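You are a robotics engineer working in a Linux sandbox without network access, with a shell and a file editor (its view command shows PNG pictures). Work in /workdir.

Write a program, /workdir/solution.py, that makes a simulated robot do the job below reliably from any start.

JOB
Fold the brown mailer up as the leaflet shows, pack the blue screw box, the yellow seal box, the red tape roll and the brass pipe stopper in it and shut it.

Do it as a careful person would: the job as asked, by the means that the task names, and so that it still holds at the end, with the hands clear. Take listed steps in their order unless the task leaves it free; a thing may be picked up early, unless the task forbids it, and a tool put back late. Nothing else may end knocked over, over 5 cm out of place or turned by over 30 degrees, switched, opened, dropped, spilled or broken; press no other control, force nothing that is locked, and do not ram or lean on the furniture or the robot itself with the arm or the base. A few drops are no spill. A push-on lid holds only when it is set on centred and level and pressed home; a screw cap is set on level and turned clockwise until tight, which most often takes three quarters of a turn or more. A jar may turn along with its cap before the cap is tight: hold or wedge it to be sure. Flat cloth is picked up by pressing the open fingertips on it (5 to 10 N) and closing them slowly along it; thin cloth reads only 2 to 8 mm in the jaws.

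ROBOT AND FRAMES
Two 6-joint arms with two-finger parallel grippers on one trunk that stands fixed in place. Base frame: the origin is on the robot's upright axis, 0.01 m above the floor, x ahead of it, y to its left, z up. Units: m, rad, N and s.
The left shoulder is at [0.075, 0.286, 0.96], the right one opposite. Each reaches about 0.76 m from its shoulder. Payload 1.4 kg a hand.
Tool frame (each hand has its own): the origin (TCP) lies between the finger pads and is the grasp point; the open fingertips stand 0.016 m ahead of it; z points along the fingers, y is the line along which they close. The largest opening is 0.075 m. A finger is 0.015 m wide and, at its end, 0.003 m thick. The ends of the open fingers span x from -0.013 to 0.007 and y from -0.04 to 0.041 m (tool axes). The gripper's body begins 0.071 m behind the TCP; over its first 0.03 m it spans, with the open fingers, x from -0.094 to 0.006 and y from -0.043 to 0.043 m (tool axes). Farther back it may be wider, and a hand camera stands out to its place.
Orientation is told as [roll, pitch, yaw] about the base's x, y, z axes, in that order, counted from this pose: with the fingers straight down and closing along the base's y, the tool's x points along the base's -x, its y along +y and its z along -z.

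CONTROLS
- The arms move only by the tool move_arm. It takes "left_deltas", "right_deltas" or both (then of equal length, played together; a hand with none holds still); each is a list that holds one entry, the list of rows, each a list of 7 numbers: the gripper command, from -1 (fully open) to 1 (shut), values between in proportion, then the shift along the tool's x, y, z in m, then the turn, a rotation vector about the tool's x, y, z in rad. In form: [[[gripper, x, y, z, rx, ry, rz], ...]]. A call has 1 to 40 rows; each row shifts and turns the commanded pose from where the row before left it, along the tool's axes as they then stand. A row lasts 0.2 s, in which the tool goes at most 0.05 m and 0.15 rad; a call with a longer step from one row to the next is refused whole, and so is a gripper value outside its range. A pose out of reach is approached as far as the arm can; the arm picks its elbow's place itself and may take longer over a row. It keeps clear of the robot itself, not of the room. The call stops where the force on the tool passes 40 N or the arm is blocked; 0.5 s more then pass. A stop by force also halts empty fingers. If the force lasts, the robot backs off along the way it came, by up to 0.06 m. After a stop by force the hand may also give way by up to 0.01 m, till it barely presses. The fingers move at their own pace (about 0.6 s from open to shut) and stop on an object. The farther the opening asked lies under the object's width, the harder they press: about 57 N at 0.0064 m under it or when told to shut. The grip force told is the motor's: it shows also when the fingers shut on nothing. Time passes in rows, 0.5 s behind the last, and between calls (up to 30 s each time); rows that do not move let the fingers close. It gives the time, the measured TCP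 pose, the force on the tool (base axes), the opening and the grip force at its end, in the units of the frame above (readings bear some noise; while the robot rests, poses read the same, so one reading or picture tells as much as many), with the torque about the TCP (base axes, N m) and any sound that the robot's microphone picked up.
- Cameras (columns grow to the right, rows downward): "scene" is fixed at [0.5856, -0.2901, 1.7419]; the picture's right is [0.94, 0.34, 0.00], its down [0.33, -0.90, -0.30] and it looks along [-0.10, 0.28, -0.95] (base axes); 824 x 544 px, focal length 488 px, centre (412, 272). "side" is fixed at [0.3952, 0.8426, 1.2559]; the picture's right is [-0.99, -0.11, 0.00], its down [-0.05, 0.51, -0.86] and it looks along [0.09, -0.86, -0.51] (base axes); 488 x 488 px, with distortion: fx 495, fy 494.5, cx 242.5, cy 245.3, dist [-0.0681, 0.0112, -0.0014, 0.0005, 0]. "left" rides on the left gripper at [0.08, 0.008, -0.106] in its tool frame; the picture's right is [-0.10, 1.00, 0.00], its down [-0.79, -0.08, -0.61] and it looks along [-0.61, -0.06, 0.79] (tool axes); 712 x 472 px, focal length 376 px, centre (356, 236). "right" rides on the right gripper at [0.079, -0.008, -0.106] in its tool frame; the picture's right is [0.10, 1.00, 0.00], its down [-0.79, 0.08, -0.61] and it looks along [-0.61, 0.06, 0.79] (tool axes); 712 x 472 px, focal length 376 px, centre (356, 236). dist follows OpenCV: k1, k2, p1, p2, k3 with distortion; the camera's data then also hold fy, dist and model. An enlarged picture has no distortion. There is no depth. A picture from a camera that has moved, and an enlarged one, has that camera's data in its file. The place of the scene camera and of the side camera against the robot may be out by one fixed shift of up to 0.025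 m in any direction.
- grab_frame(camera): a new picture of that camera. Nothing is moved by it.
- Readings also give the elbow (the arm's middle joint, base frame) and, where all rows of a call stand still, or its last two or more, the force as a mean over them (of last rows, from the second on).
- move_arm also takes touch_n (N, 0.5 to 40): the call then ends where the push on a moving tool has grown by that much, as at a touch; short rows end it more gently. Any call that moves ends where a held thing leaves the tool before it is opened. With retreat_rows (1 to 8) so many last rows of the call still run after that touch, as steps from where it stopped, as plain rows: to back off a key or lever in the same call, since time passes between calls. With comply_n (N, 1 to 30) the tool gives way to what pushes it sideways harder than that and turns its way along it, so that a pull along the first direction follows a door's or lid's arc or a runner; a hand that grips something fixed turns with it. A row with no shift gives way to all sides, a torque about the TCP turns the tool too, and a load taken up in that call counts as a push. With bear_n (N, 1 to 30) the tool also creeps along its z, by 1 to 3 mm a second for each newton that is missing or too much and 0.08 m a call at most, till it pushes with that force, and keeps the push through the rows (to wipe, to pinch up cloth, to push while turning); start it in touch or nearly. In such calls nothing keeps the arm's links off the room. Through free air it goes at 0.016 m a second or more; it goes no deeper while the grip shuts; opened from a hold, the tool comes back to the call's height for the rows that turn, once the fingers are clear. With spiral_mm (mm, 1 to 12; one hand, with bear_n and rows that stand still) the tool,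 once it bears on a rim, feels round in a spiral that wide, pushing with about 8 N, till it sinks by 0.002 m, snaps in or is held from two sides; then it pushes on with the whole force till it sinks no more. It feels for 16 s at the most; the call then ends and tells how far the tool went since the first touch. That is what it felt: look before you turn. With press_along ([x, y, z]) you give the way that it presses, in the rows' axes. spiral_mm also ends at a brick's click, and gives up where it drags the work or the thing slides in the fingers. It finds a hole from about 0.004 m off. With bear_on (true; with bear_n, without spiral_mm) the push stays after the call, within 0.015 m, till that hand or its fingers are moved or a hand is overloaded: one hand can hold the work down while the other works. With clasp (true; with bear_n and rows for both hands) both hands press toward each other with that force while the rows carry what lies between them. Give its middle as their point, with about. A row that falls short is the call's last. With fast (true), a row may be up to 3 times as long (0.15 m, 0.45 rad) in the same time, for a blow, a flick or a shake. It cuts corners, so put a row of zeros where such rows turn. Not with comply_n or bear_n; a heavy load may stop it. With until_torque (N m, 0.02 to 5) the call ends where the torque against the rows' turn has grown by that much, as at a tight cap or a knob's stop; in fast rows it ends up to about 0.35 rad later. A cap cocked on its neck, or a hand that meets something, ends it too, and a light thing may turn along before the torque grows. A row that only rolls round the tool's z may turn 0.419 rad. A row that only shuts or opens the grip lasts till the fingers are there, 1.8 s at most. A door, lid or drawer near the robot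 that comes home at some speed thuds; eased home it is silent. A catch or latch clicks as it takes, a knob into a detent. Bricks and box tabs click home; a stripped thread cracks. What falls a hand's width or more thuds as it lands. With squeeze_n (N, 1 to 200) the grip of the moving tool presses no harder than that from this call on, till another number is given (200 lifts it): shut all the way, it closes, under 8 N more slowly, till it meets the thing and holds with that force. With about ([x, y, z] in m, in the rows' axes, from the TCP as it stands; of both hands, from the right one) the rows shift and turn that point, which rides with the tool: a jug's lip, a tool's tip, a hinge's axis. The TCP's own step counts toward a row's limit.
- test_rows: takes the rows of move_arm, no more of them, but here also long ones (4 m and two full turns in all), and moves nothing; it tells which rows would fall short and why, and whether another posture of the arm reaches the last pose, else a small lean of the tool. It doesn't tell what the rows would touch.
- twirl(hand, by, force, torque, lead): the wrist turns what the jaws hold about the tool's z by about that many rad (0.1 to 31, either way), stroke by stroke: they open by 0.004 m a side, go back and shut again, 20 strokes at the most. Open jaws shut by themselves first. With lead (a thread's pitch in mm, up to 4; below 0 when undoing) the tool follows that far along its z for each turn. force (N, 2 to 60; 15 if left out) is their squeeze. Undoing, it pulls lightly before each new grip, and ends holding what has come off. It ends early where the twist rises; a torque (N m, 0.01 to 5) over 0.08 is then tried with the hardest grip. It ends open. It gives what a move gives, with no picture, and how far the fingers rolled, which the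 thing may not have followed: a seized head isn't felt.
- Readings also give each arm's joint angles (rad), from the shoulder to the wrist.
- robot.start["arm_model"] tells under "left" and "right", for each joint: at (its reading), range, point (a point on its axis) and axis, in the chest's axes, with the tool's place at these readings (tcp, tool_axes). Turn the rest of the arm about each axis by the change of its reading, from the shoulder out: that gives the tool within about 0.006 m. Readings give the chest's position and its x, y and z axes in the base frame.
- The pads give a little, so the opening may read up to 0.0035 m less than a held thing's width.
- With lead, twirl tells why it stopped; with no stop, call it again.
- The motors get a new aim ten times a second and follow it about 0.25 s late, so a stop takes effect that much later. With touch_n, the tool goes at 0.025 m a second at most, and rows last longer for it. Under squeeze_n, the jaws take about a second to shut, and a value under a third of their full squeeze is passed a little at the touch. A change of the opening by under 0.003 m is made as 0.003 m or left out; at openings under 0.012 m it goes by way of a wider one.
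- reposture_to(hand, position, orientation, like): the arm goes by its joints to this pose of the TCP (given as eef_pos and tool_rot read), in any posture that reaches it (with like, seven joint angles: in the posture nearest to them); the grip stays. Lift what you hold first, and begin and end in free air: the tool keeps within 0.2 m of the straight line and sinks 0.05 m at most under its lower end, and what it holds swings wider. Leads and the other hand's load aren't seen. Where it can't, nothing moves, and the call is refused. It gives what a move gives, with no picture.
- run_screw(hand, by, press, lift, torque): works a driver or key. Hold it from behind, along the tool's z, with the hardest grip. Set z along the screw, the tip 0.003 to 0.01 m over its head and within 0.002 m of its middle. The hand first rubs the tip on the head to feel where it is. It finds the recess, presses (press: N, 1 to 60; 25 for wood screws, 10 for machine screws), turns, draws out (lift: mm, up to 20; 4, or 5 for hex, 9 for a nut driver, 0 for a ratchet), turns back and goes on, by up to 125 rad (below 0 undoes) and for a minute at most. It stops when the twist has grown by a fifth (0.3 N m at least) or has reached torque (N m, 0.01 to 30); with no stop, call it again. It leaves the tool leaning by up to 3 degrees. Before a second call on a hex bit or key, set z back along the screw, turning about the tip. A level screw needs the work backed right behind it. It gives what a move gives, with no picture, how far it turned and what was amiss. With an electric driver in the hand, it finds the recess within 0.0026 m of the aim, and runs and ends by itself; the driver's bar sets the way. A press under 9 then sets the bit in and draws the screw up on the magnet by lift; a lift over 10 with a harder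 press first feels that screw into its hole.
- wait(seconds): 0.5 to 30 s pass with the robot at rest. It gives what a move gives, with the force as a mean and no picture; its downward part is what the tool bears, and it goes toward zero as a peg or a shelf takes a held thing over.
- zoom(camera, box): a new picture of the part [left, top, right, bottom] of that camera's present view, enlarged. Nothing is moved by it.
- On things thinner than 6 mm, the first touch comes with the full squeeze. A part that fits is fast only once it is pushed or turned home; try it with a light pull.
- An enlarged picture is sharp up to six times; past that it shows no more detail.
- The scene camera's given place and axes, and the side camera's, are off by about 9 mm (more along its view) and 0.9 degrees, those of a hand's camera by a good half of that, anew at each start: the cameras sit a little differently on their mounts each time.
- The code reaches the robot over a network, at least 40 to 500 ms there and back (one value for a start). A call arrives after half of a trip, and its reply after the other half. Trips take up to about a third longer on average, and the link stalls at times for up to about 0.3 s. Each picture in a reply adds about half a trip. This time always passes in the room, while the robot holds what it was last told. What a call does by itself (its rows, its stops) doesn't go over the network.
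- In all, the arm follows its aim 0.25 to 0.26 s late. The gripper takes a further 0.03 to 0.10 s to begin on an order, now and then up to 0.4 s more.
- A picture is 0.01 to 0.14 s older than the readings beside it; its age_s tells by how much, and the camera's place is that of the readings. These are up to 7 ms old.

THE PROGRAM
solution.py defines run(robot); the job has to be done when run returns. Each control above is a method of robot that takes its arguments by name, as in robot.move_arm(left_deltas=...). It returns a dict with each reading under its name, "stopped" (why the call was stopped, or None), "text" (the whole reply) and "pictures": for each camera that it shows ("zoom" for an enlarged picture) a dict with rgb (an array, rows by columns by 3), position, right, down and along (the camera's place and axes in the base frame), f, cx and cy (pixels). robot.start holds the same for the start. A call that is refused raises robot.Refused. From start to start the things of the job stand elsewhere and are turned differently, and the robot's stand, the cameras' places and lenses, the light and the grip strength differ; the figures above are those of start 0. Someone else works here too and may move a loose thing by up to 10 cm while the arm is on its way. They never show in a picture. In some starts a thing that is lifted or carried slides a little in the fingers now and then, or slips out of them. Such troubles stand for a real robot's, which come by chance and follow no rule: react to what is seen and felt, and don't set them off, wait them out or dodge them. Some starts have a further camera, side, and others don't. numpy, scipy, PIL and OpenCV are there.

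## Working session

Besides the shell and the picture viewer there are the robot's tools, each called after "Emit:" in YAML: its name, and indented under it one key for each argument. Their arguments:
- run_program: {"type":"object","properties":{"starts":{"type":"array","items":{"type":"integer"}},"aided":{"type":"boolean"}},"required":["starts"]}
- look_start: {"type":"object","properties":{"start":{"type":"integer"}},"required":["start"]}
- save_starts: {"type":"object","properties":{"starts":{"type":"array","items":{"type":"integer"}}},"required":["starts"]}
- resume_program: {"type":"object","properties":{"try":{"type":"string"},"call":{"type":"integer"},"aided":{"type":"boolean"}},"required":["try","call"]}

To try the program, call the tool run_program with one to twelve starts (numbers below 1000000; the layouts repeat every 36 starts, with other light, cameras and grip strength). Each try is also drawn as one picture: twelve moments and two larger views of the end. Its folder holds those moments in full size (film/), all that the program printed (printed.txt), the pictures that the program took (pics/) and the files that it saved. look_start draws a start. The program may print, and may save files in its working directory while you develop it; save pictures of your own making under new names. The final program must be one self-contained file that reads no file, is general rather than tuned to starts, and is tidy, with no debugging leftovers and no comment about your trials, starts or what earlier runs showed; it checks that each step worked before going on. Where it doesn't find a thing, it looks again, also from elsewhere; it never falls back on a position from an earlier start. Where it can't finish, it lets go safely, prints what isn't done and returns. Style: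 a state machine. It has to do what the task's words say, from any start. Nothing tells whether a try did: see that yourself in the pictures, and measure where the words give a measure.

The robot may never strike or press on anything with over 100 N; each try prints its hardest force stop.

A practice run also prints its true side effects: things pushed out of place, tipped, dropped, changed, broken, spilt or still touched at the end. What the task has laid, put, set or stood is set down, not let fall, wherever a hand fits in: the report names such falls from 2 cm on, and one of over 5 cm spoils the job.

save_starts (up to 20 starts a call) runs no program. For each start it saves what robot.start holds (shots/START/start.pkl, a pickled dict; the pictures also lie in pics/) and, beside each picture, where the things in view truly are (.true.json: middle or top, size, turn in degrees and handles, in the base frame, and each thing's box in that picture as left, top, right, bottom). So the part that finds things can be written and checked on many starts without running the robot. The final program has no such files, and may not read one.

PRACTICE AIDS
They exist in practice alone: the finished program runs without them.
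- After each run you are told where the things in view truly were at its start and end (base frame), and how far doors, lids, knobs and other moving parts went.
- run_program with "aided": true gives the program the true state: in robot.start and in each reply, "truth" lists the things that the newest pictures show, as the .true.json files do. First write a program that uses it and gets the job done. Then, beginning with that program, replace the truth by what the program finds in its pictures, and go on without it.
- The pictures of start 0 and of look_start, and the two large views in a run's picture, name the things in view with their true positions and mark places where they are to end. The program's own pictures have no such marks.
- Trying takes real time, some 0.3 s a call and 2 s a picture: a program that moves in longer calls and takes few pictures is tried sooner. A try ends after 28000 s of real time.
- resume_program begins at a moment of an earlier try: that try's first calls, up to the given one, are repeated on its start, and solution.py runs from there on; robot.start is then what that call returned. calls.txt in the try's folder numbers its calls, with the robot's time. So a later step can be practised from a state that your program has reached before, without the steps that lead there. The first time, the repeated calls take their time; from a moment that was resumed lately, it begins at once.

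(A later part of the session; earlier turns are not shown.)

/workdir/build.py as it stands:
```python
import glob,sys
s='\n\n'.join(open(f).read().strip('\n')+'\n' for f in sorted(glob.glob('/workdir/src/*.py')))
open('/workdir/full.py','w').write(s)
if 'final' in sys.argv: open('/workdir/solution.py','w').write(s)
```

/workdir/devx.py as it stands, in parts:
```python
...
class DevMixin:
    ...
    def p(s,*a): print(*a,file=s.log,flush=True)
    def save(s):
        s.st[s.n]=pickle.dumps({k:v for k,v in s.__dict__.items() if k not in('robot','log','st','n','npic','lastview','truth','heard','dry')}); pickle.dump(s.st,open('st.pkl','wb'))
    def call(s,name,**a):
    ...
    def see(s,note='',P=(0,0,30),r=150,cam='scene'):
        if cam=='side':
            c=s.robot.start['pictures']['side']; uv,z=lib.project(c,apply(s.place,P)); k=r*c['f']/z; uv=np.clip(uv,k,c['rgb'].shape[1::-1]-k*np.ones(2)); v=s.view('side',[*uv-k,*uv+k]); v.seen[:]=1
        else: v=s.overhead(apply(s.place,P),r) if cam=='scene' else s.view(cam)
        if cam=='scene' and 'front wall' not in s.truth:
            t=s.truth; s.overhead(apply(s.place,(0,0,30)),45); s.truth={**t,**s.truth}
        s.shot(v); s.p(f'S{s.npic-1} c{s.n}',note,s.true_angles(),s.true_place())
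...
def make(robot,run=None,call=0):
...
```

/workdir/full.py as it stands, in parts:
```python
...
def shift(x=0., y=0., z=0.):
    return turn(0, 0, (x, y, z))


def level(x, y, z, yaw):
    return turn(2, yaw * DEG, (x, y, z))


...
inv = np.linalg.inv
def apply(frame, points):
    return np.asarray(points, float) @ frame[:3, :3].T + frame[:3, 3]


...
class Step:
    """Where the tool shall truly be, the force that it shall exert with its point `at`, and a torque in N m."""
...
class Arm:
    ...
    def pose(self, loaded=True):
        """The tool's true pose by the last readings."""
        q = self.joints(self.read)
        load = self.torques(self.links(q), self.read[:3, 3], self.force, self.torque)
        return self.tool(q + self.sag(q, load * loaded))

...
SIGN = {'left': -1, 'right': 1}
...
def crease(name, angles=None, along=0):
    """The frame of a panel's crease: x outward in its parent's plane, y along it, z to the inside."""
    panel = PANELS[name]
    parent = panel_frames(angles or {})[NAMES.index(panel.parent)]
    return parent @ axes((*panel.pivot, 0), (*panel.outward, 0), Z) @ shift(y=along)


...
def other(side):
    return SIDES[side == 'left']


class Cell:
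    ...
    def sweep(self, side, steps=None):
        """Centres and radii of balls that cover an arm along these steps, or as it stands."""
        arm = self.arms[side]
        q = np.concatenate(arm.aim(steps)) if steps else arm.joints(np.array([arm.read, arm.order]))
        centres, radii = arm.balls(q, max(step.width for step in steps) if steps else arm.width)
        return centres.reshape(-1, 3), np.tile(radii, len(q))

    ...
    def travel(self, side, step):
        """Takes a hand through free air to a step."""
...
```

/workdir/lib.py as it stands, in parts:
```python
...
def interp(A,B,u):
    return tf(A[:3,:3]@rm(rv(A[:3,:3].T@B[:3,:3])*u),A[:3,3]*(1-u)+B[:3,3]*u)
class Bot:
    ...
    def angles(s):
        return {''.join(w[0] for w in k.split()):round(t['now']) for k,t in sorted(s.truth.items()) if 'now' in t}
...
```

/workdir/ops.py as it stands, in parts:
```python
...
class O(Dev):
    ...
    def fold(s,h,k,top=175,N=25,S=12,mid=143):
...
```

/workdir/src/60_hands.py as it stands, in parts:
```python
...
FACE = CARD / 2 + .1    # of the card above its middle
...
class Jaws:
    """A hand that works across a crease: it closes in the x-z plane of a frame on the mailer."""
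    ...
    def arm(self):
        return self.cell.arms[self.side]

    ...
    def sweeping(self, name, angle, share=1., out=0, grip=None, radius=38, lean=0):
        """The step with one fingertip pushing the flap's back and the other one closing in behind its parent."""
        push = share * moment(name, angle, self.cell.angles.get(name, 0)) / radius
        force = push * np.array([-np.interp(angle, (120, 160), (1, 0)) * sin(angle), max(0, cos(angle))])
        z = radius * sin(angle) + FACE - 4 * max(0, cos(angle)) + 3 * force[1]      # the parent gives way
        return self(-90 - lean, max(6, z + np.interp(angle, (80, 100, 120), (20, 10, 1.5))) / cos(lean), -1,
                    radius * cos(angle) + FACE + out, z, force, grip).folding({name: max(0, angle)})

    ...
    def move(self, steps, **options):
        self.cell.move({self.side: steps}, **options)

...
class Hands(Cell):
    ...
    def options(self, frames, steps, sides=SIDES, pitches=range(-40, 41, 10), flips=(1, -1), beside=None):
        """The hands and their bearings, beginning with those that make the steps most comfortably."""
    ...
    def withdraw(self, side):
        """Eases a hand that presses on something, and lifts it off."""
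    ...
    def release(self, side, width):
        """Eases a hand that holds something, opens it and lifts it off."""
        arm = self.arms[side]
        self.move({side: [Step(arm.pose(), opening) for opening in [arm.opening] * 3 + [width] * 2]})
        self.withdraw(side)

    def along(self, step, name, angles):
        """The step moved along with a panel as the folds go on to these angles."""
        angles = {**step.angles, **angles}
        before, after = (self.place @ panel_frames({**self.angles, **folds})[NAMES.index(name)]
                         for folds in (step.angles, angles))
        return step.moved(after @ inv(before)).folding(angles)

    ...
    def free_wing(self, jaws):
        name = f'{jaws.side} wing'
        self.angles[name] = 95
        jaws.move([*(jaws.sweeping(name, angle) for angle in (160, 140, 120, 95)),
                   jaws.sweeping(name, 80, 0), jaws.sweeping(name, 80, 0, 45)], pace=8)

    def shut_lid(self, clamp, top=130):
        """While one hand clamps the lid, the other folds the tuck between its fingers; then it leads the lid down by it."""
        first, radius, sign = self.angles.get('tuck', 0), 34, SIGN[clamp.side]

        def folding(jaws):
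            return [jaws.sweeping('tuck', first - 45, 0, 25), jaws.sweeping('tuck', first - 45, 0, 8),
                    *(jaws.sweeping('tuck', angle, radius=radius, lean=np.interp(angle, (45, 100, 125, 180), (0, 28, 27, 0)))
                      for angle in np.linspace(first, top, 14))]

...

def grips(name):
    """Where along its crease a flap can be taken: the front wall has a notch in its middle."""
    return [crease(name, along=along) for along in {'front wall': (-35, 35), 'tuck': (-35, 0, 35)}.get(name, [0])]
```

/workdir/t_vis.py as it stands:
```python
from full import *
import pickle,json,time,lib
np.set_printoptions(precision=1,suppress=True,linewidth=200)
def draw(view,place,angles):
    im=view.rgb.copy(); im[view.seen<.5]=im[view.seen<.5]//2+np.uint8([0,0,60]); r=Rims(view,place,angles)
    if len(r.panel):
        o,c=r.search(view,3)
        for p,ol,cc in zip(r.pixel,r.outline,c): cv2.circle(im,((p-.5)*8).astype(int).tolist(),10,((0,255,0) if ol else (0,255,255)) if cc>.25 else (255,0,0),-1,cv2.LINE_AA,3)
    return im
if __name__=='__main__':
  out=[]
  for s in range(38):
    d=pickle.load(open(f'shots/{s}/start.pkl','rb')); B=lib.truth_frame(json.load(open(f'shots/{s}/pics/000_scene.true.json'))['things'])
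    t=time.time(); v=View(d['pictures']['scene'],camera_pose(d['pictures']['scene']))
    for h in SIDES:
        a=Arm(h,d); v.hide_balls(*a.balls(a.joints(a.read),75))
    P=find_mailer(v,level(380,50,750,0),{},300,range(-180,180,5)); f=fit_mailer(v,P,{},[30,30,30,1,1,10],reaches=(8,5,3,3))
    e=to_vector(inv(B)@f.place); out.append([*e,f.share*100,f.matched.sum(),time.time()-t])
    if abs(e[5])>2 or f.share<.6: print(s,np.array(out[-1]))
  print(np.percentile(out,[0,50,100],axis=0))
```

Emit:
resume_program:
  try: "068_start33"
  call: 324
  aided: true

```text
start 33: the program ran to its end; ended at 872 s after 23 calls; force stops 0; side effects: none; picture: runs/072_start33/film.png
truly, at the start (base frame, m): brown mailer middle [0.355, 0.037, 0.753], turned -67.0 degrees; blue screw box middle [0.567, -0.235, 0.764], turned 122.0 degrees; brown mailer inside top [0.359, 0.039, 0.755], turned -67.0 degrees; yellow seal box middle [0.546, -0.317, 0.764], turned 122.0 degrees; red tape roll middle [0.655, -0.261, 0.764], turned 118.0 degrees; brass pipe stopper middle [0.627, -0.192, 0.766], turned 118.0 degrees; brown mailer front wall middle [0.274, 0.002, 0.753], turned to 0.0 degrees (shut 90.0, open 0.0); brown mailer left front ear middle [0.23, 0.109, 0.753], turned to -0.0 degrees (shut 90.0, open 0.0); brown mailer left outer wall middle [0.306, 0.153, 0.753], turned to -0.0 degrees (shut 90.0, open 0.0); brown mailer left wall top middle [0.292, 0.186, 0.753], turned to 0.0 degrees (shut 90.0, open 0.0); brown mailer right front ear middle [0.32, -0.103, 0.753], turned to -0.0 degrees (shut 90.0, open 0.0); brown mailer back wall middle [0.438, 0.072, 0.753], turned to -0.0 degrees (shut 90.0, open 0.0); brown mailer left inner wall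 middle [0.279, 0.219, 0.753], turned to 0.0 degrees (shut 90.0, open 0.0); brown mailer left back ear middle [0.391, 0.177, 0.753], turned to 0.0 degrees (shut 90.0, open 0.0); brown mailer right outer wall middle [0.405, -0.079, 0.753], turned to -0.0 degrees (shut 90.0, open 0.0); brown mailer right inner wall middle [0.432, -0.145, 0.753], turned to 0.0 degrees (shut 90.0, open 0.0)
truly, at the end (base frame, m): brown mailer middle [0.373, 0.021, 0.753], turned -100.0 degrees; blue screw box middle [0.567, -0.235, 0.764], turned 122.0 degrees; yellow seal box middle [0.546, -0.317, 0.764], turned 122.0 degrees; red tape roll middle [0.655, -0.261, 0.764], turned 118.0 degrees; brass pipe stopper middle [0.627, -0.192, 0.766], turned 118.0 degrees; brown mailer lid middle [0.374, 0.021, 0.825], turned to 82.2 degrees (shut 90.0, open 0.0); brown mailer right wall top middle [0.358, -0.068, 0.818], turned to 90.2 degrees (shut 90.0, open 0.0); brown mailer tuck flap middle [0.321, 0.03, 0.802], turned to 96.5 degrees (shut 90.0, open 0.0); brown mailer right lid wing middle [0.358, -0.06, 0.801], turned to 90.0 degrees (shut 90.0, open 0.0); brown mailer front wall middle [0.317, 0.03, 0.786], turned to 89.4 degrees (shut 90.0, open 0.0); brown mailer right inner wall middle [0.359, -0.064, 0.786], turned to 89.2 degrees (shut 90.0, open 0.0); brown mailer right outer wall middle [0.358, -0.071, 0.786], turned to 89.6 degrees (shut 90.0, open 0.0); brown mailer back wall middle [0.429, 0.012, 0.786], turned to 90.9 degrees (shut 90.0, open 0.0); brown mailer left lid wing middle [0.384, 0.097, 0.802], turned to 103.2 degrees (shut 90.0, open 0.0); brown mailer left wall top middle [0.388, 0.11, 0.818], turned to 89.2 degrees (shut 90.0, open 0.0); brown mailer left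 inner wall middle [0.388, 0.106, 0.787], turned to 90.2 degrees (shut 90.0, open 0.0)
truly, parts that move: brown mailer front wall turns from 90 (shut) to 0 (open) degrees: 0 at the start, 0 to 89.4 on the way, 89.4 at the end; brown mailer left front ear turns from 90 (shut) to 0 (open) degrees: -0 at the start, -0 to 89.5 on the way, 89.5 at the end; brown mailer left outer wall turns from 90 (shut) to 0 (open) degrees: -0 at the start, -0 to 89.6 on the way, 89.6 at the end; brown mailer left wall top turns from 90 (shut) to 0 (open) degrees: 0 at the start, 0 to 89.2 on the way, 89.2 at the end; brown mailer right front ear turns from 90 (shut) to 0 (open) degrees: -0 at the start, -0 to 89.5 on the way, 89.5 at the end; brown mailer back wall turns from 90 (shut) to 0 (open) degrees: -0 at the start, -0 to 91.2 on the way, 90.9 at the end; brown mailer left inner wall turns from 90 (shut) to 0 (open) degrees: 0 at the start, 0 to 90.2 on the way, 90.2 at the end; brown mailer left back ear turns from 90 (shut) to 0 (open) degrees: 0 at the start, 0 to 89.5 on the way, 89.5 at the end
```

```bash
cd /workdir && ./lg 150
```

```text
#### 072_start33
== 324 shut_lid
tuck -1 44 lee 0.40 trunk 55 oth 55 card 29:l/17@20 q 26 71 54 55 -44 15 130 -2 64 -31
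 c326 shut_lid in -13.0 -6.8 32.8 out -34.5 -13.7 a-114.8 w51.3 F 4 0 2
S0 c328 swept llw172 rlw90 tf112 @2 5 2 y3 t3
 c329 shut_lid in -27.1 -7.2 23.5 out -40.3 -7.2 a-113.3 w33.4 F 2 1 -1
S1 c331 V llw172 rlw90 tf136 @3 5 2 y3 t4
 c332 free_wing in 56.9 2.6 41.1 out 56.5 -16.7 a-90.4 w57.8 F 0 -1 2
S2 c334 freed llw156 l2 rlw90 tf135 @3 6 1 y3 t3
 c335 shut_lid in -36.7 -0.7 70.4 out -33.9 37.1 a-85.3 w33.4 F 6 -2 -0
S3 c336 lower llw152 l14 rlw90 tf131 @-6 -6 -2 y2 t0
 c337 shut_lid in -95.9 4.4 99.8 out -71.9 76.0 a-44.9 w33.8 F 4 -0 1
S4 c338 lower llw151 l59 rlw90 tf131 @-13 2 -2 y2 t0
 c339 shut_lid in -81.9 -1.1 140.0 out -77.7 69.4 a-86.6 w70.7 F 3 -0 -1
S5 c340 lower llw103 l62 rlw90 tf106 @-8 0 -2 y1 t0
 c341 shut_lid in -111.1 -11.2 152.9 out -109.4 82.7 a-88.6 w70.3 F 23 -5 3
S6 c342 lower llw103 l91 rlw90 tf88 @0 -7 -2 y0 t0
S7 c345 end llw103 l82 rlw90 tf96 @0 -7 -2 y0 t0
S8 c347 later llw103 l82 rlw90 tf96 @0 -7 -2 y0 t0
```

```bash
cd /workdir
python3 - <<'E'
s=open('src/60_hands.py').read()
a=s.index('    def shut_lid(self'); b=s.index('def grips(name)')
new='''    def shut_lid(self, clamp):
        """While one hand clamps the lid, the other folds the tuck down on a wing; then it leads the lid down by that fold."""
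        first, radius, sign = self.angles.get('tuck', 0), 34, SIGN[clamp.side]

        def folding(jaws):
            return [jaws.sweeping('tuck', first - 45, 0, 25), jaws.sweeping('tuck', first - 45, 0, 8),
                    *(jaws.sweeping('tuck', angle, radius=radius, lean=np.interp(angle, (45, 100), (0, 30)), grip=grip)
                      for angle, grip in np.linspace((first, 25 + first / 2), (112, 52), 13))]

        def lowering(jaws, held):
            def at(step, lid, push):
                return replace(self.along(step.folding({'tuck': 105}), 'lid', {'lid': lid}), force=-push * Z)
            deep = apply(inv(jaws.frame) @ held.pose, jaws.arm.tip + Y * jaws.flip * held.width / 2)[0] - 3
            return [*(at(held, lid, 3) for lid in np.linspace(0, 72, 9)),
                    *(at(jaws(tilt, width, 1, deep, -FACE), lid, push) for tilt, width, lid, push in (
                        (-132, held.width + 6, 72, 4), (-145, 58, 72, 4), (-160, 72, 74, 4), (-168, 72, 80, 6),
                        (-175, 72, 87, 7), (-178, 72, 90, 9)))]
        jaws = self.options([crease('tuck', self.angles, sign * 25)],
                            lambda jaws: folding(jaws)[::2] + lowering(jaws, folding(jaws)[-1])[::2],
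                            [other(clamp.side)], [-sign * pitch for pitch in (28, 36, 44)], beside=self.sweep(clamp.side))[0]
        self.p('tuck', jaws.flip, jaws.pitch, jaws.ease)
        path = folding(jaws)
        self.travel(jaws.side, path[0])
        jaws.move(path[1:], pace=8)
        jaws.move([replace(path[-1], width=0)], squeeze=16)
        self.see('V', (0, 20, 120), 130)
        held = Step(jaws.arm.pose(), jaws.arm.width - 2)
        jaws.move([replace(held, force=-5 * Z)])
        self.free_wing(clamp)
        path = lowering(jaws, held)
        for a, b in ((0, 7), (7, 12), (12, 15)):
            jaws.move(path[a:b], pace=15, spin=8)
            self.see('lower', (0, 0, 90), 130)
        self.call('wait', seconds=10)
        self.angles.update({'lid': 90, 'tuck': 90})
        self.withdraw(jaws.side)


'''
s=s[:a]+new+s[b:]
open('src/60_hands.py','w').write(s)
E
cat > solution.py <<'E'
import sys; sys.path.insert(0,'/workdir')
from devx import *
def run(robot):
    c=make(robot,71,328); do=c.do
    try:
        c.verbose=0
        c.free_wing(Jaws(c,'right',crease('right wing',c.angles,-22),1,-42)); c.release('left',40); c.place=c.place@shift(y=-2)
        do(c.tow,level(380,20,c.height,-100)); j=do(c.fold_wing,'left'); c.verbose=1
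        do(c.shut_lid,j); c.see('end',(0,0,80),160); c.call('wait',seconds=30); c.see('later',(0,0,80),160)
    except Setback as e: c.p('SETBACK',e); c.see()
    c.save()
E
python3 build.py; python3 dry.py
```

```text
== 331 tow
choose left -1 0 35 -56 0 ease 0.40
== 336 fold_wing left
wing 48 lee 0.27 trunk 85 oth 85 card 12:l/17@19 q 56 63 73 49 75 42 88 50 48 93
hold [ 35.  -56.5   0. ] 1 -20 0.20912804264567172
== 343 shut_lid
tuck -1 44 0.28163179312969877
dry ok 354 1
```

Emit:
resume_program:
  try: "071_start33"
  call: 328
  aided: true

```text
start 33: the program ran to its end; ended at 947 s after 35 calls; force stops 0; side effects: none; picture: runs/073_start33/film.png
truly, at the start (base frame, m): brown mailer middle [0.355, 0.037, 0.753], turned -67.0 degrees; blue screw box middle [0.567, -0.235, 0.764], turned 122.0 degrees; brown mailer inside top [0.359, 0.039, 0.755], turned -67.0 degrees; yellow seal box middle [0.546, -0.317, 0.764], turned 122.0 degrees; red tape roll middle [0.655, -0.261, 0.764], turned 118.0 degrees; brass pipe stopper middle [0.627, -0.192, 0.766], turned 118.0 degrees; brown mailer front wall middle [0.274, 0.002, 0.753], turned to 0.0 degrees (shut 90.0, open 0.0); brown mailer left front ear middle [0.23, 0.109, 0.753], turned to -0.0 degrees (shut 90.0, open 0.0); brown mailer left outer wall middle [0.306, 0.153, 0.753], turned to -0.0 degrees (shut 90.0, open 0.0); brown mailer left wall top middle [0.292, 0.186, 0.753], turned to 0.0 degrees (shut 90.0, open 0.0); brown mailer right front ear middle [0.32, -0.103, 0.753], turned to -0.0 degrees (shut 90.0, open 0.0); brown mailer back wall middle [0.438, 0.072, 0.753], turned to -0.0 degrees (shut 90.0, open 0.0); brown mailer left inner wall middle [0.279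, 0.219, 0.753], turned to 0.0 degrees (shut 90.0, open 0.0); brown mailer left back ear middle [0.391, 0.177, 0.753], turned to 0.0 degrees (shut 90.0, open 0.0); brown mailer right outer wall middle [0.405, -0.079, 0.753], turned to -0.0 degrees (shut 90.0, open 0.0); brown mailer right inner wall middle [0.432, -0.145, 0.753], turned to 0.0 degrees (shut 90.0, open 0.0)
truly, at the end (base frame, m): brown mailer middle [0.357, 0.017, 0.753], turned -103.0 degrees; blue screw box middle [0.567, -0.235, 0.764], turned 122.0 degrees; brown mailer inside top [0.361, 0.016, 0.755], turned -103.0 degrees; yellow seal box middle [0.546, -0.317, 0.764], turned 122.0 degrees; red tape roll middle [0.655, -0.261, 0.764], turned 118.0 degrees; brass pipe stopper middle [0.627, -0.192, 0.766], turned 118.0 degrees; brown mailer lid middle [0.357, 0.017, 0.816], turned to 91.5 degrees (shut 90.0, open 0.0); brown mailer right wall top middle [0.336, -0.071, 0.818], turned to 90.1 degrees (shut 90.0, open 0.0); brown mailer left wall top middle [0.377, 0.105, 0.818], turned to 89.1 degrees (shut 90.0, open 0.0); brown mailer right lid wing middle [0.341, -0.058, 0.793], turned to 103.1 degrees (shut 90.0, open 0.0); brown mailer left outer wall middle [0.378, 0.108, 0.786], turned to 89.6 degrees (shut 90.0, open 0.0); brown mailer left inner wall middle [0.376, 0.101, 0.787], turned to 90.3 degrees (shut 90.0, open 0.0); brown mailer left lid wing middle [0.375, 0.091, 0.793], turned to 103.1 degrees (shut 90.0, open 0.0); brown mailer front wall middle [0.301, 0.03, 0.786], turned to 89.4 degrees (shut 90.0, open 0.0); brown mailer tuck flap middle [0.304, 0.029, 0.785], turned to 88.1 degrees (shut 90.0, open 0.0); brown mailer right inner wall middle [0.337, -0.067, 0.786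], turned to 89.3 degrees (shut 90.0, open 0.0)
truly, parts that move: brown mailer front wall turns from 90 (shut) to 0 (open) degrees: 0 at the start, 0 to 90.5 on the way, 89.4 at the end; brown mailer left front ear turns from 90 (shut) to 0 (open) degrees: -0 at the start, -0 to -0 on the way, -0 at the end; brown mailer left outer wall turns from 90 (shut) to 0 (open) degrees: -0 at the start, -0 to 89.6 on the way, 89.6 at the end; brown mailer left wall top turns from 90 (shut) to 0 (open) degrees: 0 at the start, 0 to 89.4 on the way, 89.1 at the end; brown mailer right front ear turns from 90 (shut) to 0 (open) degrees: -0 at the start, -0 to -0 on the way, -0 at the end; brown mailer back wall turns from 90 (shut) to 0 (open) degrees: -0 at the start, -0 to 90.9 on the way, 90.9 at the end; brown mailer left inner wall turns from 90 (shut) to 0 (open) degrees: 0 at the start, 0 to 90.3 on the way, 90.3 at the end; brown mailer left back ear turns from 90 (shut) to 0 (open) degrees: 0 at the start, 0 to 0 on the way, 0 at the end
```

```bash
cd /workdir && ./lg 150
```

```text
#### 073_start33
== 331 tow
choose left -1 0 35 -56 0 ease 0.40
== 336 fold_wing left
wing 48 lee 0.27 trunk 85 oth 85 card 12:l/17@19 q 56 63 73 49 75 42 88 50 48 93
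hold [ 35.  -56.5   0. ] 1 -20 0.20912804264567172
S0 c342 sweep llw172 tf50 @-4 6 -2 y1 t0
== 344 shut_lid
tuck -1 44 0.3112299883886943
 c346 shut_lid in -14.6 -5.3 32.7 out -39.5 -14.3 a-117.8 w53.2 F 8 0 -0
 c347 shut_lid in -14.4 -5.3 31.6 out -34.4 -4.3 a-119.1 w41.0 F 11 -0 -0
S1 c349 V llw172 l4 rlw103 tf115 @-1 6 2 y2 t4
 c350 shut_lid in -14.9 -4.5 32.5 out -34.5 -3.2 a-118.7 w40.7 F 3 1 -1
 c351 free_wing in 56.2 2.9 41.6 out 55.6 -16.2 a-90.6 w57.8 F -0 -1 1
  c352 STOP stopped in row 7 (right hand): the held thing left the tool; the commanded pose is now the measured one
 c353 shut_lid in -82.8 -7.3 100.2 out -67.4 64.6 a-66.6 w38.8 F 1 1 0
S2 c354 lower llw103 l57 rlw103 tf113 @-0 9 -2 y2 t0
 c355 shut_lid in -95.7 -7.8 141.1 out -91.1 69.1 a-86.3 w72.2 F 3 -1 -0
S3 c356 lower l68 rlw103 tf103 @3 -16 -2 y-2 t0
 c357 shut_lid in -108.9 -10.1 147.4 out -107.7 75.7 a-89.0 w71.8 F 24 -9 4
S4 c358 lower l92 rlw103 tf88 @7 -20 -2 y-3 t0
S5 c361 end llw103 l92 rlw103 tf88 @7 -20 -2 y-3 t0
S6 c363 later llw103 l92 rlw103 tf88 @7 -20 -2 y-3 t0
```

```bash
cd /workdir && ls && wc -l src/*.py devx.py
```

```text
__pycache__
bodyfit.py
build.py
cal33.pkl
calfit.py
crop.py
dev.py
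devx.py
dry.py
feas.py
flex.pkl
flexfit.py
full.py
fz.py
gfit.py
gfit2.py
guard.pkl
guard0.pkl
kin.py
lg
lib.py
model.py
mont.py
old_lid.txt
ops.py
pic.py
pics
pnp.py
pnp5.pkl
prim.py
rect.py
runs
search.py
shots
solution.py
src
st.py
start0
stt.py
t_lid.py
t_vis.py
tab.py
tab2.py
tips.py
top.py
top2.py
v.py
  108 src/10_geometry.py
  142 src/20_arm.py
  136 src/30_mailer.py
  211 src/40_vision.py
  222 src/50_cell.py
  574 src/60_hands.py
  124 devx.py
 1517 total
```

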